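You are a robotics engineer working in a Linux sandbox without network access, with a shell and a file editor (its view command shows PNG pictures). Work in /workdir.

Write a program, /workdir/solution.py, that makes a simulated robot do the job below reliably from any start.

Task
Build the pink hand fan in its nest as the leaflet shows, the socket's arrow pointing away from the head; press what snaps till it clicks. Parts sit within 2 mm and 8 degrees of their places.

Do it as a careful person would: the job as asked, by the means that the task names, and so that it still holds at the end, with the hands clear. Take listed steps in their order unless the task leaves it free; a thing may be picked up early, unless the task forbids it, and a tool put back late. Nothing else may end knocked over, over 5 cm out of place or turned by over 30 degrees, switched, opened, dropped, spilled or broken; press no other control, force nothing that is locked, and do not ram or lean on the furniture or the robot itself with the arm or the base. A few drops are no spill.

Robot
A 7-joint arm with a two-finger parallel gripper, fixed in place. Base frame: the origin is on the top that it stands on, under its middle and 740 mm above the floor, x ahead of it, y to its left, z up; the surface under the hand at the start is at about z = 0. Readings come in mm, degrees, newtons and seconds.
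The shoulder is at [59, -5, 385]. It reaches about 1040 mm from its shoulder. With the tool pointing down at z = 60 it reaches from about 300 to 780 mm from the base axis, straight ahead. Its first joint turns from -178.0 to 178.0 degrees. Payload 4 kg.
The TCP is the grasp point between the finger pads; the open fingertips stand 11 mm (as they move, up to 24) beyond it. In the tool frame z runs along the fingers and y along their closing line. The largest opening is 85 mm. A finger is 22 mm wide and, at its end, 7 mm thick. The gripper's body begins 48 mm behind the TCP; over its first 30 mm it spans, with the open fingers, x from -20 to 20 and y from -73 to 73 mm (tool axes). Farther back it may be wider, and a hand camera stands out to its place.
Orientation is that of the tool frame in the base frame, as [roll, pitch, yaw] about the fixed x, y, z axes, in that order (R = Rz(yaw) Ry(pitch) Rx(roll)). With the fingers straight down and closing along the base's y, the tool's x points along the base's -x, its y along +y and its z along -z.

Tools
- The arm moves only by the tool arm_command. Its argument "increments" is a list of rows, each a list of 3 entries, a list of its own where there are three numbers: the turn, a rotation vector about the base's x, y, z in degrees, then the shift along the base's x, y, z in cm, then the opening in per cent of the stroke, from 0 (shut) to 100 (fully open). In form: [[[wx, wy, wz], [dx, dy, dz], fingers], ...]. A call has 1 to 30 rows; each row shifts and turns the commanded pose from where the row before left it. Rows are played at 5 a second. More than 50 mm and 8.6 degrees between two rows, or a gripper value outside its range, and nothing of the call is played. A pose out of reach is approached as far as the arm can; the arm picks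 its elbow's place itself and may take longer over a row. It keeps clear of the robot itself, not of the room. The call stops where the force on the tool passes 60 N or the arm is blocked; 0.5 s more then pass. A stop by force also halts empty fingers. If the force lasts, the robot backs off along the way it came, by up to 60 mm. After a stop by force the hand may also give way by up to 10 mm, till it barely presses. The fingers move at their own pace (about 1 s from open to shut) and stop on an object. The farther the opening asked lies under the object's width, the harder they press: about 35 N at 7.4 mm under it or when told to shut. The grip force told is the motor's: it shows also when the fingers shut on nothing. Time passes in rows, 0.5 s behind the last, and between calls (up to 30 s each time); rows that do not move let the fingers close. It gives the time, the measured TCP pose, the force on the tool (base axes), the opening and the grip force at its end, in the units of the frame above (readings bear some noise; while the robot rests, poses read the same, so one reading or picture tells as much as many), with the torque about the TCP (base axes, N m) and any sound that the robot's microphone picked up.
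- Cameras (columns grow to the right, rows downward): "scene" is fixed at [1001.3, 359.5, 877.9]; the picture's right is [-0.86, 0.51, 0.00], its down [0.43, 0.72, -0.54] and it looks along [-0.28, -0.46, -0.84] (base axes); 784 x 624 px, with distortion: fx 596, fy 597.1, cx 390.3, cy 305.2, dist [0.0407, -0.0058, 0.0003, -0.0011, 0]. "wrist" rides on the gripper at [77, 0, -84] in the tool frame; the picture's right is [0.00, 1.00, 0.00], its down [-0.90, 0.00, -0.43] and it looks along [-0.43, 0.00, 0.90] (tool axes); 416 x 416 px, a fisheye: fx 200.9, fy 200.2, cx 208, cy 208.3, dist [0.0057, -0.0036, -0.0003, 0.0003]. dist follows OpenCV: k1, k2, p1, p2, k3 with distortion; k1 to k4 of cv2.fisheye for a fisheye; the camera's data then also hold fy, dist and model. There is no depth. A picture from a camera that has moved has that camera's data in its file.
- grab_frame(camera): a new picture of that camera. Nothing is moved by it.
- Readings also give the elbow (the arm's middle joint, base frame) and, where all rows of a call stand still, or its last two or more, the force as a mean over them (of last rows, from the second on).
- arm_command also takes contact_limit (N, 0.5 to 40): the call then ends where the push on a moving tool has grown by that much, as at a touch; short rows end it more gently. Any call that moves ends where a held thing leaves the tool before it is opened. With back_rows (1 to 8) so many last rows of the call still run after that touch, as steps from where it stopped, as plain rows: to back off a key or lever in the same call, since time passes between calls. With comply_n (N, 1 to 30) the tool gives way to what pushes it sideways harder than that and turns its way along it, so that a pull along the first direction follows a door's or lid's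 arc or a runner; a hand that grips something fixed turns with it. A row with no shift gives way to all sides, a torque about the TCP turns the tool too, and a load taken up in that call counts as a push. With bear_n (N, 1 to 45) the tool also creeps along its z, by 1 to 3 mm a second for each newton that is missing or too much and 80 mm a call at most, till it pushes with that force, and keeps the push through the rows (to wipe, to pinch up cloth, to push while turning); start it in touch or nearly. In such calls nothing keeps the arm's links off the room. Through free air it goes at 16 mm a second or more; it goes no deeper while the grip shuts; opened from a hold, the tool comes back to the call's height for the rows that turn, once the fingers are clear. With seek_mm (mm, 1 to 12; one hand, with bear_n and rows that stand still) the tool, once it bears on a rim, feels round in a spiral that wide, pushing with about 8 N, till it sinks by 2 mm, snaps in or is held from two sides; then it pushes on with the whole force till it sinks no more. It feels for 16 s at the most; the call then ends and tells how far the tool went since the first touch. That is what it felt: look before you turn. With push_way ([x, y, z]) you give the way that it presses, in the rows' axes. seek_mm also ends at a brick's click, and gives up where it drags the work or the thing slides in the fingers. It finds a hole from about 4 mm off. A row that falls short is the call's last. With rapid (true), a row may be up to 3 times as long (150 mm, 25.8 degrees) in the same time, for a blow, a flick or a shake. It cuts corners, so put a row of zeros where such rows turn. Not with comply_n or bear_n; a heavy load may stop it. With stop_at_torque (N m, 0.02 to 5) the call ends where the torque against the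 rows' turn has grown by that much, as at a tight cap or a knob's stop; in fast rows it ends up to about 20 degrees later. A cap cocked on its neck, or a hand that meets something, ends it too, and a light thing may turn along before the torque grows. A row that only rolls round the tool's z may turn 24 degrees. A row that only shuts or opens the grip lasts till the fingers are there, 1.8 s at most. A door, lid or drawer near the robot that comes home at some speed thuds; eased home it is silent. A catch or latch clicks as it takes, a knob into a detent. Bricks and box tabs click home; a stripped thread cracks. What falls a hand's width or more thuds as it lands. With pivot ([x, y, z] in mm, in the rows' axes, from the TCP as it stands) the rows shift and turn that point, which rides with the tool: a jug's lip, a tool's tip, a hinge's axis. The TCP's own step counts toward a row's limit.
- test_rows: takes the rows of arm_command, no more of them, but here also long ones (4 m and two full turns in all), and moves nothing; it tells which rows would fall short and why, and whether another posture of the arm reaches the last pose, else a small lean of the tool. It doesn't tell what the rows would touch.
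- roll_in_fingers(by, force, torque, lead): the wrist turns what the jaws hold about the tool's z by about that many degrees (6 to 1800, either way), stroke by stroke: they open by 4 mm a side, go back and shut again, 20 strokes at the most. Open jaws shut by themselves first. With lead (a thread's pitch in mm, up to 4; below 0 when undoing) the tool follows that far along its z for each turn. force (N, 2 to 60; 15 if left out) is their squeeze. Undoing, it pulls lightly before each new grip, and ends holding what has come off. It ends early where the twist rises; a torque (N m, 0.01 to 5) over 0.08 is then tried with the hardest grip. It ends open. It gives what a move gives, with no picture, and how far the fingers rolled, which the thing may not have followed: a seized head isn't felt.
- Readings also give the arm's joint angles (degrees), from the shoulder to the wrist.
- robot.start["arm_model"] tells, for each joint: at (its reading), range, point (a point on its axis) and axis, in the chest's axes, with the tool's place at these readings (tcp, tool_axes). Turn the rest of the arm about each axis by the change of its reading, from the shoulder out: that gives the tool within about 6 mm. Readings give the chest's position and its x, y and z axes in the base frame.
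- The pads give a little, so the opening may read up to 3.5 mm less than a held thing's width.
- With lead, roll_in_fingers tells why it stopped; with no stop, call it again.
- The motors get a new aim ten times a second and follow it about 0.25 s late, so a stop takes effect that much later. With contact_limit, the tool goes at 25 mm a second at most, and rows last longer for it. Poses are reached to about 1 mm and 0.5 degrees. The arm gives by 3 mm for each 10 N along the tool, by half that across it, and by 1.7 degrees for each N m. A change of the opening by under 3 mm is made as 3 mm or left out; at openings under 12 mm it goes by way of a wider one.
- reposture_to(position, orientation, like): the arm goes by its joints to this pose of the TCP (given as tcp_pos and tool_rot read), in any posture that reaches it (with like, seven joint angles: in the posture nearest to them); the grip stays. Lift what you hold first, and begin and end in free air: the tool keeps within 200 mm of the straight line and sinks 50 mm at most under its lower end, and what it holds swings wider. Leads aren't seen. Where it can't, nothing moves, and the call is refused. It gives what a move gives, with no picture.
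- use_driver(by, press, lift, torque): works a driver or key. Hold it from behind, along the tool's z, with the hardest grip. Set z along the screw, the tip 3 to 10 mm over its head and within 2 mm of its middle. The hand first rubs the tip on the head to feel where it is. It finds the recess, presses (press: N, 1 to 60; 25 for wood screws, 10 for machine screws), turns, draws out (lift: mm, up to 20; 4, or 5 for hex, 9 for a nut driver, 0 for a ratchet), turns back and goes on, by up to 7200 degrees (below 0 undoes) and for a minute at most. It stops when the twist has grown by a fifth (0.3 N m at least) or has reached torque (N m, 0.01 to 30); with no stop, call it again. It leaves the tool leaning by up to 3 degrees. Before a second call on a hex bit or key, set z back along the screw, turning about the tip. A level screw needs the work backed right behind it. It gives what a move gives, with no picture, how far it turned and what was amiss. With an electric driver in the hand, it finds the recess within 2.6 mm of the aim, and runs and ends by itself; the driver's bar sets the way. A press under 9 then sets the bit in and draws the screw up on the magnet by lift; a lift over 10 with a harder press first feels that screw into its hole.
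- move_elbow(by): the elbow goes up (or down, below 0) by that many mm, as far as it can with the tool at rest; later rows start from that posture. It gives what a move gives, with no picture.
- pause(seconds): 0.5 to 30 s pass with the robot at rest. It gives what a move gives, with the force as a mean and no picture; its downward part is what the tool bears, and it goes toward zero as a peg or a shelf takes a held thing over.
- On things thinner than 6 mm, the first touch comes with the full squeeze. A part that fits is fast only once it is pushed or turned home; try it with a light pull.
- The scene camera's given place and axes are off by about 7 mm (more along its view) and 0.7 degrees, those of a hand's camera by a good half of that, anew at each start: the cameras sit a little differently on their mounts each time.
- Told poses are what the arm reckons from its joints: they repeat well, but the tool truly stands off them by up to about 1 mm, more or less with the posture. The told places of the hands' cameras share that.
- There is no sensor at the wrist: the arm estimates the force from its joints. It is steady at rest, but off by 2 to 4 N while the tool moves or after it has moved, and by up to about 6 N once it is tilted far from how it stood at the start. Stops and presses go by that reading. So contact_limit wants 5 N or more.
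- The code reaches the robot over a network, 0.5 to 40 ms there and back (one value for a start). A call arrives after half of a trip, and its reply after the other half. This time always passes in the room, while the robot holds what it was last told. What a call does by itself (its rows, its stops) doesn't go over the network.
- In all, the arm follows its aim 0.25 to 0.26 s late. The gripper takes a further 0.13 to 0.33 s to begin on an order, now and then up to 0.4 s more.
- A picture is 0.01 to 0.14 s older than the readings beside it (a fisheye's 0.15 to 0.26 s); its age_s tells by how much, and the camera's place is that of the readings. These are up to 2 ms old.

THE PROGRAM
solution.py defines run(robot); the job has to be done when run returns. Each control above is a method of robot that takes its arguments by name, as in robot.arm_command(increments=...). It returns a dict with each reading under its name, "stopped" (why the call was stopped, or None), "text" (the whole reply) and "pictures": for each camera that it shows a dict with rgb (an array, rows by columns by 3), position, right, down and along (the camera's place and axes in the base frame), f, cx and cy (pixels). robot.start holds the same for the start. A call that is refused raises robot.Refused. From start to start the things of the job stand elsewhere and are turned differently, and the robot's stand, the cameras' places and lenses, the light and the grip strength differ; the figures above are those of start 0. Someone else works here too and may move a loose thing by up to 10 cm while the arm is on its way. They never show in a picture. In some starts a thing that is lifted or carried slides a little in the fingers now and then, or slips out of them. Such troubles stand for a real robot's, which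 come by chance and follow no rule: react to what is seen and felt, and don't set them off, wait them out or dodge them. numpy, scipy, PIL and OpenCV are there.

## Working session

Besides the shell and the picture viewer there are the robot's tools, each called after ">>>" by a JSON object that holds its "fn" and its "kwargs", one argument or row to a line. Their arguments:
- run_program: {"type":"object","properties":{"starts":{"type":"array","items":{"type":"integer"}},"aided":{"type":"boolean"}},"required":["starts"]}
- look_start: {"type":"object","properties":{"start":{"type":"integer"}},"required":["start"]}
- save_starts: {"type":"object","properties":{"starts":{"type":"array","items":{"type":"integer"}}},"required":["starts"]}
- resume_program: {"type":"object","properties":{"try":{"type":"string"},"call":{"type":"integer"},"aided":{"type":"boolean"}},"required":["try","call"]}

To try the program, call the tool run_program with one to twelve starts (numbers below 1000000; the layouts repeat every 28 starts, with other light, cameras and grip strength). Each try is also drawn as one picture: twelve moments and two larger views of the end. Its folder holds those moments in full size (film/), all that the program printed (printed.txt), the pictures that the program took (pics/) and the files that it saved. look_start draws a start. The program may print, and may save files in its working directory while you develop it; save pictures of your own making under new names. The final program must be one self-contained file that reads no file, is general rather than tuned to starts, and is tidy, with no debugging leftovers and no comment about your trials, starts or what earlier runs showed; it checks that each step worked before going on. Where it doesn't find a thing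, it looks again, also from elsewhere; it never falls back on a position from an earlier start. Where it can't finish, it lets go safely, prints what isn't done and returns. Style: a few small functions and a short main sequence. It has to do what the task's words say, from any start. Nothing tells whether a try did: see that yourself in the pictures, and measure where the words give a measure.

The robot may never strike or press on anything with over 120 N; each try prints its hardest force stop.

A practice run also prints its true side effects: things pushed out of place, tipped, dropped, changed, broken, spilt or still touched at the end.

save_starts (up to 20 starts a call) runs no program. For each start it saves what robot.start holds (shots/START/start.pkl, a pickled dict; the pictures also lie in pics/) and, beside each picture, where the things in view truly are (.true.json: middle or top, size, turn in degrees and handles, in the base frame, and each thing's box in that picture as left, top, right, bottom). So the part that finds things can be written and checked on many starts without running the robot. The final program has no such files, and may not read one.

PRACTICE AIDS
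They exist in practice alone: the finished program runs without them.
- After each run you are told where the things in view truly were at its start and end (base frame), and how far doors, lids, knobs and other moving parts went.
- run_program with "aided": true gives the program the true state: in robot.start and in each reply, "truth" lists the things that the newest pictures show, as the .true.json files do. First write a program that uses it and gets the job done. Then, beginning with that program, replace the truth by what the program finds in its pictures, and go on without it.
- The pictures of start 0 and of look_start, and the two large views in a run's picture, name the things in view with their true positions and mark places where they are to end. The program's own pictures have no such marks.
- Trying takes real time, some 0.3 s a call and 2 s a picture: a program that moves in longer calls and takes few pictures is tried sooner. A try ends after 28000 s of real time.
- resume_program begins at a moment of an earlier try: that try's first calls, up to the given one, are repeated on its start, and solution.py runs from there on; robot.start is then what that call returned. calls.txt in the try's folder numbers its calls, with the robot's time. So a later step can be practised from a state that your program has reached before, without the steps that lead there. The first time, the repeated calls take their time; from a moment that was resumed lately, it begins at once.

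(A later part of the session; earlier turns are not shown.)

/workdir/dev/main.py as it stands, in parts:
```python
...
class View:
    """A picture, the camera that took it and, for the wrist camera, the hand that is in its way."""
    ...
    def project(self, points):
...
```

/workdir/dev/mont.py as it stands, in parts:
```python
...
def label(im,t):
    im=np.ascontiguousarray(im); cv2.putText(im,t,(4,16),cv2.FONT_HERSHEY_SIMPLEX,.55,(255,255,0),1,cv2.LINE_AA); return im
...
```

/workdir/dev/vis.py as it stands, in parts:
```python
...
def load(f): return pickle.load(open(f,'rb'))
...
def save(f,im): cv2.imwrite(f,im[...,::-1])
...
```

>>> {"fn": "run_program", "kwargs": {
  "starts": [146,147,148,149,150,151,152,153,154,155,156,157]
}}

```text
start 146: the program ran to its end; ended at 415 s after 222 calls; force stops 0; side effects: none; picture: runs/056_start146/film.png
truly, at the start (base frame, mm): ribbed handle shell middle [680.0, -223.0, 11.0], turned 90.0 degrees; charging socket block middle [680.0, -333.0, 14.0], turned 90.0 degrees; fan battery cell middle [562.0, -43.0, 12.0], turned 90.0 degrees; switch board middle [612.0, -178.0, 10.0], turned 90.0 degrees; head housing middle [724.0, 277.0, 31.0], turned 112.0 degrees; small motor middle [703.0, 370.0, 19.0], turned 112.0 degrees; front grille middle [608.0, 217.0, 8.0], turned 112.0 degrees; cell clip middle [612.0, -248.0, 11.0], turned 90.0 degrees; button cap middle [612.0, -318.0, 10.0], turned 90.0 degrees; loose impeller middle [647.0, 334.0, 12.0], turned 112.0 degrees; display cap middle [667.0, 243.0, 8.0], turned 112.0 degrees; front ring middle [572.0, 300.0, 9.0], turned 112.0 degrees; handle cover middle [547.0, -248.0, 13.0], turned 90.0 degrees; boxed wrist strap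 middle [334.0, 346.0, 14.0], turned 90.0 degrees; boxed wrist strap middle [336.0, 397.0, 14.0], turned 89.0 degrees; boxed wrist strap middle [336.0, 449.0, 14.0], turned 88.0 degrees
truly, at the end (base frame, mm): ribbed handle shell middle [666.0, -13.0, 32.0], turned 90.0 degrees; head housing middle [665.0, 74.0, 35.0], turned 90.0 degrees; front grille middle [666.0, 83.0, 62.0], turned 90.0 degrees; button cap middle [666.0, 21.0, 47.0], turned 90.0 degrees; loose impeller middle [665.0, 84.0, 49.0], turned 90.0 degrees; display cap middle [666.0, 83.0, 65.0], turned 90.0 degrees; front ring middle [665.0, 83.0, 63.0], turned 90.0 degrees; handle cover middle [666.0, -13.0, 42.0], turned 90.0 degrees; handle parts tray middle [615.0, -248.0, 7.0], turned 90.0 degrees; hand fan leaflet middle [344.0, -73.0, 133.0], turned 87.0 degrees; head parts tray middle [651.0, 283.0, 7.0], turned 112.0 degrees
The fan is built.

start 147: the program ran to its end; ended at 425 s after 211 calls; force stops 0; side effects: none; picture: runs/056_start147/film.png
truly, at the start (base frame, mm): ribbed handle shell middle [684.0, -226.0, 11.0], turned 87.0 degrees; charging socket block middle [678.0, -335.0, 14.0], turned 87.0 degrees; fan battery cell middle [530.0, 88.0, 9.0], turned 58.0 degrees; switch board middle [618.0, -177.0, 10.0], turned 87.0 degrees; head housing middle [651.0, 249.0, 31.0], turned 85.0 degrees; small motor middle [675.0, 341.0, 19.0], turned 85.0 degrees; front grille middle [520.0, 248.0, 8.0], turned 85.0 degrees; cell clip middle [615.0, -247.0, 11.0], turned 87.0 degrees; button cap middle [611.0, -317.0, 10.0], turned 87.0 degrees; loose impeller middle [609.0, 335.0, 12.0], turned 85.0 degrees; display cap middle [585.0, 244.0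, 8.0], turned 85.0 degrees; front ring middle [526.0, 338.0, 9.0], turned 85.0 degrees; handle cover middle [550.0, -243.0, 13.0], turned 87.0 degrees; handle parts tray middle [618.0, -247.0, 7.0], turned 87.0 degrees; hand fan leaflet middle [355.0, -91.0, 133.0], turned 96.0 degrees
truly, at the end (base frame, mm): ribbed handle shell middle [664.0, -13.0, 32.0], turned 90.0 degrees; head housing middle [665.0, 74.0, 35.0], turned 89.0 degrees; front grille middle [665.0, 82.0, 62.0], turned 89.0 degrees; button cap middle [665.0, 21.0, 47.0], turned 89.0 degrees; loose impeller middle [665.0, 83.0, 49.0], turned 88.0 degrees; display cap middle [665.0, 82.0, 65.0], turned 89.0 degrees; front ring middle [665.0, 83.0, 63.0], turned 88.0 degrees; handle cover middle [665.0, -13.0, 42.0], turned 90.0 degrees; handle parts tray middle [617.0, -247.0, 7.0], turned 87.0 degrees; hand fan leaflet middle [355.0, -91.0, 133.0], turned 96.0 degrees; head parts tray middle [589.0, 287.0, 7.0], turned 85.0 degrees
The fan is built.

start 148: the program ran to its end; ended at 552 s after 299 calls; force stops 0; side effects: none; picture: runs/056_start148/film.png
truly, at the start (base frame, mm): ribbed handle shell middle [682.0, -317.0, 11.0], turned 89.0 degrees; charging socket block middle [680.0, -427.0, 14.0], turned 89.0 degrees; fan battery cell middle [533.0, -40.0, 9.0], turned 78.0 degrees; switch board middle [614.0, -271.0, 10.0], turned 89.0 degrees; head housing middle [747.0, 159.0, 31.0], turned 96.0 degrees; small motor middle [752.0, 255.0, 19.0], turned 96.0 degrees; front grille middle [619.0, 133.0, 8.0], turned 96.0 degrees; cell clip middle [613.0, -341.0, 11.0], turned 89.0 degrees; button cap middle [612.0, -411.0, 10.0], turned 89.0 degrees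; loose impeller middle [689.0, 235.0, 12.0], turned 96.0 degrees; display cap middle [683.0, 142.0, 8.0], turned 96.0 degrees; front ring middle [607.0, 222.0, 9.0], turned 96.0 degrees; handle cover middle [548.0, -340.0, 13.0], turned 89.0 degrees; hand fan leaflet middle [375.0, -55.0, 133.0], turned 88.0 degrees; boxed wrist strap middle [334.0, 246.0, 14.0], turned 90.0 degrees; head parts tray middle [679.0, 185.0, 7.0], turned 96.0 degrees
truly, at the end (base frame, mm): ribbed handle shell middle [665.0, -113.0, 32.0], turned 90.0 degrees; charging socket block middle [665.0, -167.0, 37.0], turned 90.0 degrees; fan battery cell middle [665.0, -126.0, 36.0], turned 90.0 degrees; switch board middle [666.0, -78.0, 40.0], turned 90.0 degrees; head housing middle [665.0, -26.0, 35.0], turned 89.0 degrees; front grille middle [624.0, -74.0, 22.0], turned 124.0 degrees; cell clip middle [665.0, -126.0, 40.0], turned 90.0 degrees; button cap middle [666.0, -78.0, 47.0], turned 90.0 degrees; loose impeller middle [666.0, -17.0, 49.0], turned 90.0 degrees; display cap middle [684.0, 142.0, 8.0], turned 96.0 degrees; front ring middle [607.0, 222.0, 9.0], turned 96.0 degrees; handle cover middle [548.0, -340.0, 13.0], turned 89.0 degrees; hand fan leaflet middle [375.0, -55.0, 133.0], turned 88.0 degrees; head parts tray middle [679.0, 185.0, 7.0], turned 96.0 degrees; handle parts tray middle [616.0, -341.0, 7.0], turned 89.0 degrees
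Trying again, as the front grille was lost on its way.
Trying again, as the front grille could not be gripped.
Trying again, as the front grille could not be gripped.
Trying again, as the front grille could not be gripped.
Trying again, as the front grille could not be gripped.
Trying again, as the front grille could not be gripped.
Trying again, as the front grille could not be gripped.
Trying again, as the front grille could not be gripped.
Trying again, as the front grille could not be gripped.
Trying again, as the front grille could not be gripped.
Trying again, as the front grille could not be gripped.
Trying again, as the front grille could not be gripped.
Trying again, as the front grille could not be gripped.
Trying again, as the front grille could not be gripped.
Trying again, as the front grille could not be gripped.
Trying again, as the front grille could not be gripped.
Trying again, as the front grille could not be gripped.
Trying again, as the front grille could not be gripped.
Trying again, as the front grille could not be gripped.
Trying again, as the front grille could not be gripped.
Trying again, as the front grille could not be gripped.
Trying again, as the front grille could not be gripped.
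Trying again, as the front grille could not be gripped.
Trying again, as the front grille could not be gripped.
Not done, as the front grille would not go home. Still to fit: front grille, display cap, front ring, handle cover

start 149: the program ran to its end; ended at 344 s after 178 calls; force stops 0; side effects: none; picture: runs/056_start149/film.png
truly, at the start (base frame, mm): ribbed handle shell middle [653.0, 274.0, 11.0], turned 136.0 degrees; charging socket block middle [732.0, 198.0, 14.0], turned 136.0 degrees; fan battery cell middle [334.0, 320.0, 9.0], turned 122.0 degrees; switch board middle [573.0, 256.0, 10.0], turned 136.0 degrees; head housing middle [405.0, 642.0, 31.0], turned 122.0 degrees; small motor middle [368.0, 730.0, 19.0], turned 122.0 degrees; front grille middle [302.0, 562.0, 8.0], turned 122.0 degrees; cell clip middle [624.0, 208.0, 11.0], turned 136.0 degrees; button cap middle [674.0, 160.0, 10.0], turned 136.0 degrees; loose impeller middle [319.0, 684.0, 12.0], turned 122.0 degrees; display cap middle [356.0, 598.0, 8.0], turned 122.0 degrees; front ring middle [251.0, 636.0, 9.0], turned 122.0 degrees; handle cover middle [579.0, 161.0, 13.0], turned 136.0 degrees; handle parts tray middle [626.0, 210.0, 7.0], turned 136.0 degrees; hand fan leaflet middle [213.0, 193.0, 133.0], turned 132.0 degrees; head parts tray middle [333.0, 635.0, 7.0], turned 122.0 degrees
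truly, at the end (base frame, mm): ribbed handle shell middle [480.0, 390.0, 32.0], turned 135.0 degrees; charging socket block middle [518.0, 352.0, 37.0], turned 135.0 degrees; fan battery cell middle [490.0, 380.0, 36.0], turned 135.0 degrees; switch board middle [455.0, 414.0, 40.0], turned 135.0 degrees; head housing middle [419.0, 451.0, 35.0], turned 135.0 degrees; small motor middle [476.0, 453.0, 23.0], turned 119.0 degrees; front grille middle [302.0, 562.0, 8.0], turned 122.0 degrees; cell clip middle [489.0, 381.0, 40.0], turned 134.0 degrees; button cap middle [455.0, 414.0, 47.0], turned 135.0 degrees; loose impeller middle [319.0, 684.0, 12.0], turned 122.0 degrees; display cap middle [356.0, 598.0, 8.0], turned 122.0 degrees; front ring middle [251.0, 636.0, 9.0], turned 122.0 degrees; handle cover middle [579.0, 161.0, 13.0], turned 136.0 degrees; hand fan leaflet middle [213.0, 193.0, 133.0], turned 132.0 degrees; head parts tray middle [333.0, 635.0, 7.0], turned 122.0 degrees; handle parts tray middle [626.0, 210.0, 7.0], turned 136.0 degrees
Trying again, as the motor was lost on its way.
Trying again, as the motor was not in its place.
Not done, as the motor was not found. Still to fit: motor, impeller, front grille, display cap, front ring, handle cover

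start 150: the program ran to its end; ended at 407 s after 213 calls; force stops 0; side effects: none; picture: runs/056_start150/film.png
truly, at the start (base frame, mm): ribbed handle shell middle [633.0, -228.0, 11.0], turned 89.0 degrees; charging socket block middle [631.0, -338.0, 14.0], turned 89.0 degrees; fan battery cell middle [465.0, -28.0, 9.0], turned 83.0 degrees; switch board middle [566.0, -182.0, 10.0], turned 89.0 degrees; head housing middle [684.0, 220.0, 31.0], turned 76.0 degrees; small motor middle [721.0, 308.0, 19.0], turned 76.0 degrees; front grille middle [555.0, 239.0, 8.0], turned 76.0 degrees; cell clip middle [564.0, -252.0, 11.0], turned 89.0 degrees; button cap middle [563.0, -322.0, 10.0], turned 89.0 degrees; loose impeller middle [655.0, 311.0, 12.0], turned 76.0 degrees; display cap middle [618.0, 226.0, 8.0], turned 76.0 degrees; front ring middle [573.0, 327.0, 9.0], turned 76.0 degrees; handle cover middle [499.0, -250.0, 13.0], turned 89.0 degrees; hand fan leaflet middle [304.0, 24.0, 133.0], turned 84.0 degrees; head parts tray middle [629.0, 267.0, 7.0], turned 76.0 degrees; handle parts tray middle [567.0, -252.0, 7.0], turned 89.0 degrees
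truly, at the end (base frame, mm): ribbed handle shell middle [615.0, -13.0, 32.0], turned 90.0 degrees; head housing middle [615.0, 74.0, 35.0], turned 89.0 degrees; front grille middle [616.0, 83.0, 62.0], turned 89.0 degrees; button cap middle [615.0, 21.0, 47.0], turned 91.0 degrees; loose impeller middle [615.0, 83.0, 49.0], turned 87.0 degrees; display cap middle [616.0, 83.0, 65.0], turned 88.0 degrees; front ring middle [615.0, 83.0, 63.0], turned 88.0 degrees; handle cover middle [615.0, -13.0, 42.0], turned 90.0 degrees; handle parts tray middle [567.0, -252.0, 7.0], turned 89.0 degrees; hand fan leaflet middle [304.0, 24.0, 133.0], turned 84.0 degrees; head parts tray middle [629.0, 267.0, 7.0], turned 76.0 degrees
The fan is built.

start 151: the program ran to its end; ended at 428 s after 225 calls; force stops 0; side effects: none; picture: runs/056_start151/film.png
truly, at the start (base frame, mm): ribbed handle shell middle [718.0, -268.0, 11.0], turned 90.0 degrees; charging socket block middle [719.0, -378.0, 14.0], turned 90.0 degrees; fan battery cell middle [559.0, 22.0, 9.0], turned 114.0 degrees; switch board middle [650.0, -224.0, 10.0], turned 90.0 degrees; head housing middle [765.0, 208.0, 31.0], turned 112.0 degrees; small motor middle [743.0, 302.0, 19.0], turned 112.0 degrees; front grille middle [649.0, 148.0, 8.0], turned 112.0 degrees; cell clip middle [651.0, -294.0, 11.0], turned 90.0 degrees; button cap middle [651.0, -364.0, 10.0], turned 90.0 degrees; loose impeller middle [687.0, 265.0, 12.0], turned 112.0 degrees; display cap middle [708.0, 174.0, 8.0], turned 112.0 degrees; front ring middle [612.0, 230.0, 9.0], turned 112.0 degrees; handle cover middle [586.0, -294.0, 13.0], turned 90.0 degrees; hand fan leaflet middle [407.0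, 41.0, 133.0], turned 88.0 degrees; boxed wrist strap middle [384.0, 296.0, 14.0], turned 90.0 degrees; boxed wrist strap middle [386.0, 347.0, 14.0], turned 89.0 degrees
truly, at the end (base frame, mm): ribbed handle shell middle [715.0, -63.0, 32.0], turned 90.0 degrees; head housing middle [715.0, 23.0, 35.0], turned 89.0 degrees; front grille middle [716.0, 33.0, 62.0], turned 89.0 degrees; button cap middle [715.0, -29.0, 47.0], turned 90.0 degrees; loose impeller middle [715.0, 33.0, 49.0], turned 89.0 degrees; display cap middle [716.0, 33.0, 65.0], turned 89.0 degrees; front ring middle [716.0, 33.0, 63.0], turned 90.0 degrees; handle cover middle [715.0, -63.0, 42.0], turned 90.0 degrees; handle parts tray middle [654.0, -294.0, 7.0], turned 90.0 degrees; hand fan leaflet middle [407.0, 41.0, 133.0], turned 88.0 degrees; head parts tray middle [692.0, 214.0, 7.0], turned 112.0 degrees
The fan is built.

start 152: the program ran to its end; ended at 446 s after 226 calls; force stops 0; side effects: none; picture: runs/056_start152/film.png
truly, at the start (base frame, mm): ribbed handle shell middle [738.0, -272.0, 11.0], turned 83.0 degrees; charging socket block middle [726.0, -381.0, 14.0], turned 83.0 degrees; fan battery cell middle [564.0, -44.0, 9.0], turned 73.0 degrees; switch board middle [676.0, -219.0, 10.0], turned 83.0 degrees; head housing middle [771.0, 242.0, 31.0], turned 99.0 degrees; small motor middle [770.0, 338.0, 19.0], turned 99.0 degrees; front grille middle [644.0, 208.0, 8.0], turned 99.0 degrees; cell clip middle [668.0, -289.0, 11.0], turned 83.0 degrees; button cap middle [660.0, -358.0, 10.0], turned 83.0 degrees; loose impeller middle [708.0, 314.0, 12.0], turned 99.0 degrees; display cap middle [708.0, 221.0, 8.0], turned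 99.0 degrees; front ring middle [627.0, 297.0, 9.0], turned 99.0 degrees; handle cover middle [603.0, -281.0, 13.0], turned 83.0 degrees; hand fan leaflet middle [414.0, -61.0, 133.0], turned 86.0 degrees
truly, at the end (base frame, mm): ribbed handle shell middle [715.0, -63.0, 32.0], turned 90.0 degrees; head housing middle [715.0, 24.0, 35.0], turned 90.0 degrees; front grille middle [716.0, 33.0, 62.0], turned 90.0 degrees; button cap middle [715.0, -29.0, 47.0], turned 90.0 degrees; loose impeller middle [715.0, 33.0, 49.0], turned 89.0 degrees; display cap middle [716.0, 33.0, 65.0], turned 89.0 degrees; front ring middle [715.0, 33.0, 63.0], turned 89.0 degrees; handle cover middle [715.0, -63.0, 42.0], turned 90.0 degrees; handle parts tray middle [671.0, -289.0, 7.0], turned 83.0 degrees; hand fan leaflet middle [414.0, -61.0, 133.0], turned 86.0 degrees; head parts tray middle [701.0, 264.0, 7.0], turned 99.0 degrees
The fan is built.

start 153: the program ran to its end; ended at 459 s after 226 calls; force stops 0; side effects: none; picture: runs/056_start153/film.png
truly, at the start (base frame, mm): ribbed handle shell middle [704.0, -220.0, 11.0], turned 92.0 degrees; charging socket block middle [708.0, -330.0, 14.0], turned 92.0 degrees; fan battery cell middle [562.0, -43.0, 12.0], turned 90.0 degrees; switch board middle [635.0, -177.0, 10.0], turned 92.0 degrees; head housing middle [706.0, 249.0, 31.0], turned 72.0 degrees; small motor middle [749.0, 334.0, 19.0], turned 72.0 degrees; front grille middle [578.0, 278.0, 8.0], turned 72.0 degrees; cell clip middle [637.0, -247.0, 11.0], turned 92.0 degrees; button cap middle [640.0, -317.0, 10.0], turned 92.0 degrees; loose impeller middle [683.0, 342.0, 12.0], turned 72.0 degrees; display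 cap middle [640.0, 259.0, 8.0], turned 72.0 degrees; front ring middle [603.0, 364.0, 9.0], turned 72.0 degrees; handle cover middle [572.0, -250.0, 13.0], turned 92.0 degrees; handle parts tray middle [640.0, -247.0, 7.0], turned 92.0 degrees; hand fan leaflet middle [383.0, 15.0, 133.0], turned 89.0 degrees
truly, at the end (base frame, mm): ribbed handle shell middle [665.0, -13.0, 32.0], turned 90.0 degrees; head housing middle [665.0, 73.0, 35.0], turned 90.0 degrees; front grille middle [666.0, 82.0, 62.0], turned 90.0 degrees; button cap middle [665.0, 21.0, 47.0], turned 90.0 degrees; loose impeller middle [665.0, 83.0, 49.0], turned 90.0 degrees; display cap middle [666.0, 82.0, 65.0], turned 89.0 degrees; front ring middle [665.0, 82.0, 63.0], turned 90.0 degrees; handle cover middle [665.0, -13.0, 42.0], turned 90.0 degrees; hand fan leaflet middle [383.0, 15.0, 133.0], turned 89.0 degrees; handle parts tray middle [640.0, -247.0, 7.0], turned 92.0 degrees; head parts tray middle [654.0, 300.0, 7.0], turned 72.0 degrees
The fan is built.

start 154: the program ran to its end; ended at 458 s after 239 calls; force stops 0; side effects: none; picture: runs/056_start154/film.png
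truly, at the start (base frame, mm): ribbed handle shell middle [732.0, -326.0, 11.0], turned 90.0 degrees; charging socket block middle [731.0, -436.0, 14.0], turned 90.0 degrees; fan battery cell middle [612.0, -139.0, 12.0], turned 90.0 degrees; switch board middle [664.0, -280.0, 10.0], turned 90.0 degrees; head housing middle [763.0, 157.0, 31.0], turned 76.0 degrees; small motor middle [801.0, 245.0, 19.0], turned 76.0 degrees; front grille middle [634.0, 177.0, 8.0], turned 76.0 degrees; cell clip middle [664.0, -350.0, 11.0], turned 90.0 degrees; button cap middle [663.0, -420.0, 10.0], turned 90.0 degrees; loose impeller middle [735.0, 249.0, 12.0], turned 76.0 degrees; display cap middle [698.0, 163.0, 8.0], turned 76.0 degrees; front ring middle [654.0, 265.0, 9.0], turned 76.0 degrees; handle cover middle [599.0, -350.0, 13.0], turned 90.0 degrees; boxed wrist strap middle [384.0, 246.0, 14.0], turned 90.0 degrees; boxed wrist strap middle [386.0, 297.0, 14.0], turned 89.0 degrees; boxed wrist strap middle [386.0, 349.0, 14.0], turned 88.0 degrees
truly, at the end (base frame, mm): ribbed handle shell middle [715.0, -113.0, 32.0], turned 90.0 degrees; head housing middle [715.0, -26.0, 35.0], turned 90.0 degrees; front grille middle [716.0, -17.0, 62.0], turned 95.0 degrees; button cap middle [715.0, -78.0, 47.0], turned 89.0 degrees; loose impeller middle [715.0, -16.0, 49.0], turned 94.0 degrees; display cap middle [716.0, -17.0, 65.0], turned 94.0 degrees; front ring middle [715.0, -17.0, 63.0], turned 95.0 degrees; handle cover middle [715.0, -113.0, 42.0], turned 90.0 degrees; handle parts tray middle [667.0, -350.0, 7.0], turned 90.0 degrees; hand fan leaflet middle [398.0, -176.0, 133.0], turned 85.0 degrees; head parts tray middle [709.0, 205.0, 7.0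], turned 76.0 degrees
The fan is built.

start 155: the program ran to its end; ended at 444 s after 225 calls; force stops 0; side effects: none; picture: runs/056_start155/film.png
truly, at the start (base frame, mm): ribbed handle shell middle [708.0, -319.0, 11.0], turned 86.0 degrees; charging socket block middle [701.0, -428.0, 14.0], turned 86.0 degrees; fan battery cell middle [520.0, -33.0, 9.0], turned 77.0 degrees; switch board middle [644.0, -269.0, 10.0], turned 86.0 degrees; head housing middle [772.0, 187.0, 31.0], turned 108.0 degrees; small motor middle [756.0, 281.0, 19.0], turned 108.0 degrees; front grille middle [653.0, 134.0, 8.0], turned 108.0 degrees; cell clip middle [639.0, -339.0, 11.0], turned 86.0 degrees; button cap middle [634.0, -409.0, 10.0], turned 86.0 degrees; loose impeller middle [699.0, 249.0, 12.0], turned 108.0 degrees; display cap middle [714.0, 156.0, 8.0], turned 108.0 degrees; front ring middle [621.0, 218.0, 9.0], turned 108.0 degrees; handle cover middle [574.0, -334.0, 13.0], turned 86.0 degrees; boxed wrist strap middle [336.0, 297.0, 14.0], turned 89.0 degrees; boxed wrist strap middle [336.0, 349.0, 14.0], turned 88.0 degrees; boxed wrist strap middle [334.0, 246.0, 14.0], turned 90.0 degrees
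truly, at the end (base frame, mm): ribbed handle shell middle [666.0, -113.0, 32.0], turned 90.0 degrees; head housing middle [665.0, -26.0, 35.0], turned 90.0 degrees; front grille middle [665.0, -18.0, 62.0], turned 90.0 degrees; button cap middle [666.0, -78.0, 47.0], turned 90.0 degrees; loose impeller middle [665.0, -16.0, 49.0], turned 91.0 degrees; display cap middle [665.0, -18.0, 65.0], turned 91.0 degrees; front ring middle [665.0, -17.0, 63.0], turned 91.0 degrees; handle cover middle [666.0, -113.0, 42.0], turned 90.0 degrees; handle parts tray middle [642.0, -339.0, 7.0], turned 86.0 degrees; hand fan leaflet middle [376.0, -17.0, 133.0], turned 87.0 degrees; head parts tray middle [700.0, 197.0, 7.0], turned 108.0 degrees
The fan is built.

start 156: the program ran to its end; ended at 435 s after 225 calls; force stops 0; side effects: none; picture: runs/056_start156/film.png
truly, at the start (base frame, mm): ribbed handle shell middle [680.0, -223.0, 11.0], turned 90.0 degrees; charging socket block middle [680.0, -333.0, 14.0], turned 90.0 degrees; fan battery cell middle [585.0, 76.0, 9.0], turned 94.0 degrees; switch board middle [612.0, -178.0, 10.0], turned 90.0 degrees; head housing middle [775.0, 234.0, 31.0], turned 94.0 degrees; small motor middle [784.0, 329.0, 19.0], turned 94.0 degrees; front grille middle [646.0, 213.0, 8.0], turned 94.0 degrees; cell clip middle [612.0, -248.0, 11.0], turned 90.0 degrees; button cap middle [612.0, -318.0, 10.0], turned 90.0 degrees; loose impeller middle [720.0, 312.0, 12.0], turned 94.0 degrees; display cap middle [711.0, 219.0, 8.0], turned 94.0 degrees; front ring middle [638.0, 303.0, 9.0], turned 94.0 degrees; handle cover middle [547.0, -248.0, 13.0], turned 90.0 degrees; hand fan leaflet middle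 [371.0, 60.0, 133.0], turned 93.0 degrees; handle parts tray middle [615.0, -248.0, 7.0], turned 90.0 degrees
truly, at the end (base frame, mm): ribbed handle shell middle [665.0, -13.0, 32.0], turned 90.0 degrees; head housing middle [665.0, 74.0, 35.0], turned 90.0 degrees; front grille middle [666.0, 83.0, 62.0], turned 90.0 degrees; button cap middle [666.0, 21.0, 47.0], turned 90.0 degrees; loose impeller middle [665.0, 83.0, 49.0], turned 89.0 degrees; display cap middle [666.0, 83.0, 65.0], turned 89.0 degrees; front ring middle [665.0, 83.0, 63.0], turned 89.0 degrees; handle cover middle [665.0, -13.0, 42.0], turned 90.0 degrees; handle parts tray middle [615.0, -248.0, 7.0], turned 90.0 degrees; hand fan leaflet middle [371.0, 60.0, 133.0], turned 93.0 degrees; head parts tray middle [708.0, 262.0, 7.0], turned 94.0 degrees
The fan is built.

start 157: the program ran to its end; ended at 314 s after 161 calls; force stops 0; side effects: none; picture: runs/056_start157/film.png
truly, at the start (base frame, mm): ribbed handle shell middle [722.0, -367.0, 11.0], turned 88.0 degrees; charging socket block middle [718.0, -477.0, 14.0], turned 88.0 degrees; fan battery cell middle [578.0, -142.0, 9.0], turned 69.0 degrees; switch board middle [656.0, -319.0, 10.0], turned 88.0 degrees; head housing middle [762.0, 103.0, 31.0], turned 98.0 degrees; small motor middle [763.0, 198.0, 19.0], turned 98.0 degrees; front grille middle [635.0, 71.0, 8.0], turned 98.0 degrees; cell clip middle [653.0, -389.0, 11.0], turned 88.0 degrees; button cap middle [650.0, -459.0, 10.0], turned 88.0 degrees; loose impeller middle [700.0, 176.0, 12.0], turned 98.0 degrees; display cap middle [699.0, 83.0, 8.0], turned 98.0 degrees; front ring middle [619.0, 160.0, 9.0], turned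 98.0 degrees; handle cover middle [588.0, -386.0, 13.0], turned 88.0 degrees; boxed wrist strap middle [384.0, 196.0, 14.0], turned 90.0 degrees; boxed wrist strap middle [386.0, 247.0, 14.0], turned 89.0 degrees; head parts tray middle [693.0, 125.0, 7.0], turned 98.0 degrees
truly, at the end (base frame, mm): ribbed handle shell middle [715.0, -163.0, 32.0], turned 90.0 degrees; charging socket block middle [714.0, -216.0, 37.0], turned 90.0 degrees; fan battery cell middle [714.0, -176.0, 36.0], turned 90.0 degrees; switch board middle [715.0, -128.0, 40.0], turned 90.0 degrees; head housing middle [762.0, 103.0, 31.0], turned 98.0 degrees; small motor middle [763.0, 198.0, 19.0], turned 98.0 degrees; front grille middle [635.0, 71.0, 8.0], turned 98.0 degrees; cell clip middle [715.0, -176.0, 40.0], turned 90.0 degrees; button cap middle [723.0, -50.0, 14.0], turned -121.0 degrees; loose impeller middle [700.0, 176.0, 12.0], turned 98.0 degrees; display cap middle [699.0, 83.0, 8.0], turned 98.0 degrees; front ring middle [619.0, 160.0, 9.0], turned 98.0 degrees; handle cover middle [588.0, -386.0, 13.0], turned 88.0 degrees; head parts tray middle [693.0, 125.0, 7.0], turned 98.0 degrees; hand fan leaflet middle [386.0, -88.0, 133.0], turned 87.0 degrees; boxed wrist strap middle [384.0, 196.0, 14.0], turned 90.0 degrees
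Trying again, as the button cap was lost on its way.
Trying again, as the button cap was not in its place.
Not done, as the button cap was not found. Still to fit: button cap, head housing, motor, impeller, front grille, display cap, front ring, handle cover
```

```bash
cd /workdir && python3 - <<'E'
exec(open('dev/ds.py').read())
ims=[]
for run,pt in (('056_start148',(624,-74,22)),('056_start149',(476,453,23)),('056_start157',(723,-50,14))):
    fs=sorted(glob.glob(f'runs/{run}/pics/*_wrist.png'))[-22:]; c=[]
    for f in fs:
        p=json.load(open(f[:-4]+'.json')); p['rgb']=np.array(Image.open(f).convert('RGB')); p['position']=np.array(p['position'])
        v=View(p); px=v.project(np.array(pt,float))
        if np.linalg.norm(px-208)<165: c.append((np.linalg.norm(p['position']-pt),f,v,px))
    c.sort(key=lambda x:x[0]); sel=[c[0]]+[x for x in c if np.linalg.norm(x[2].origin-c[0][2].origin)>40][:1]
    for d,f,v,px in sel:
        h=75;k=2.5; M=np.array([[k,0,-(px[0]-h)*k],[0,k,-(px[1]-h)*k]])
        ims.append(label(cv2.warpAffine(v.picture['rgb'],M,(int(2*h*k),)*2,flags=cv2.INTER_CUBIC),run[-3:]+' '+f[-13:-10]))
save('dev/o.png',mgrid(ims,3))
E
```

```text
(no output)
```

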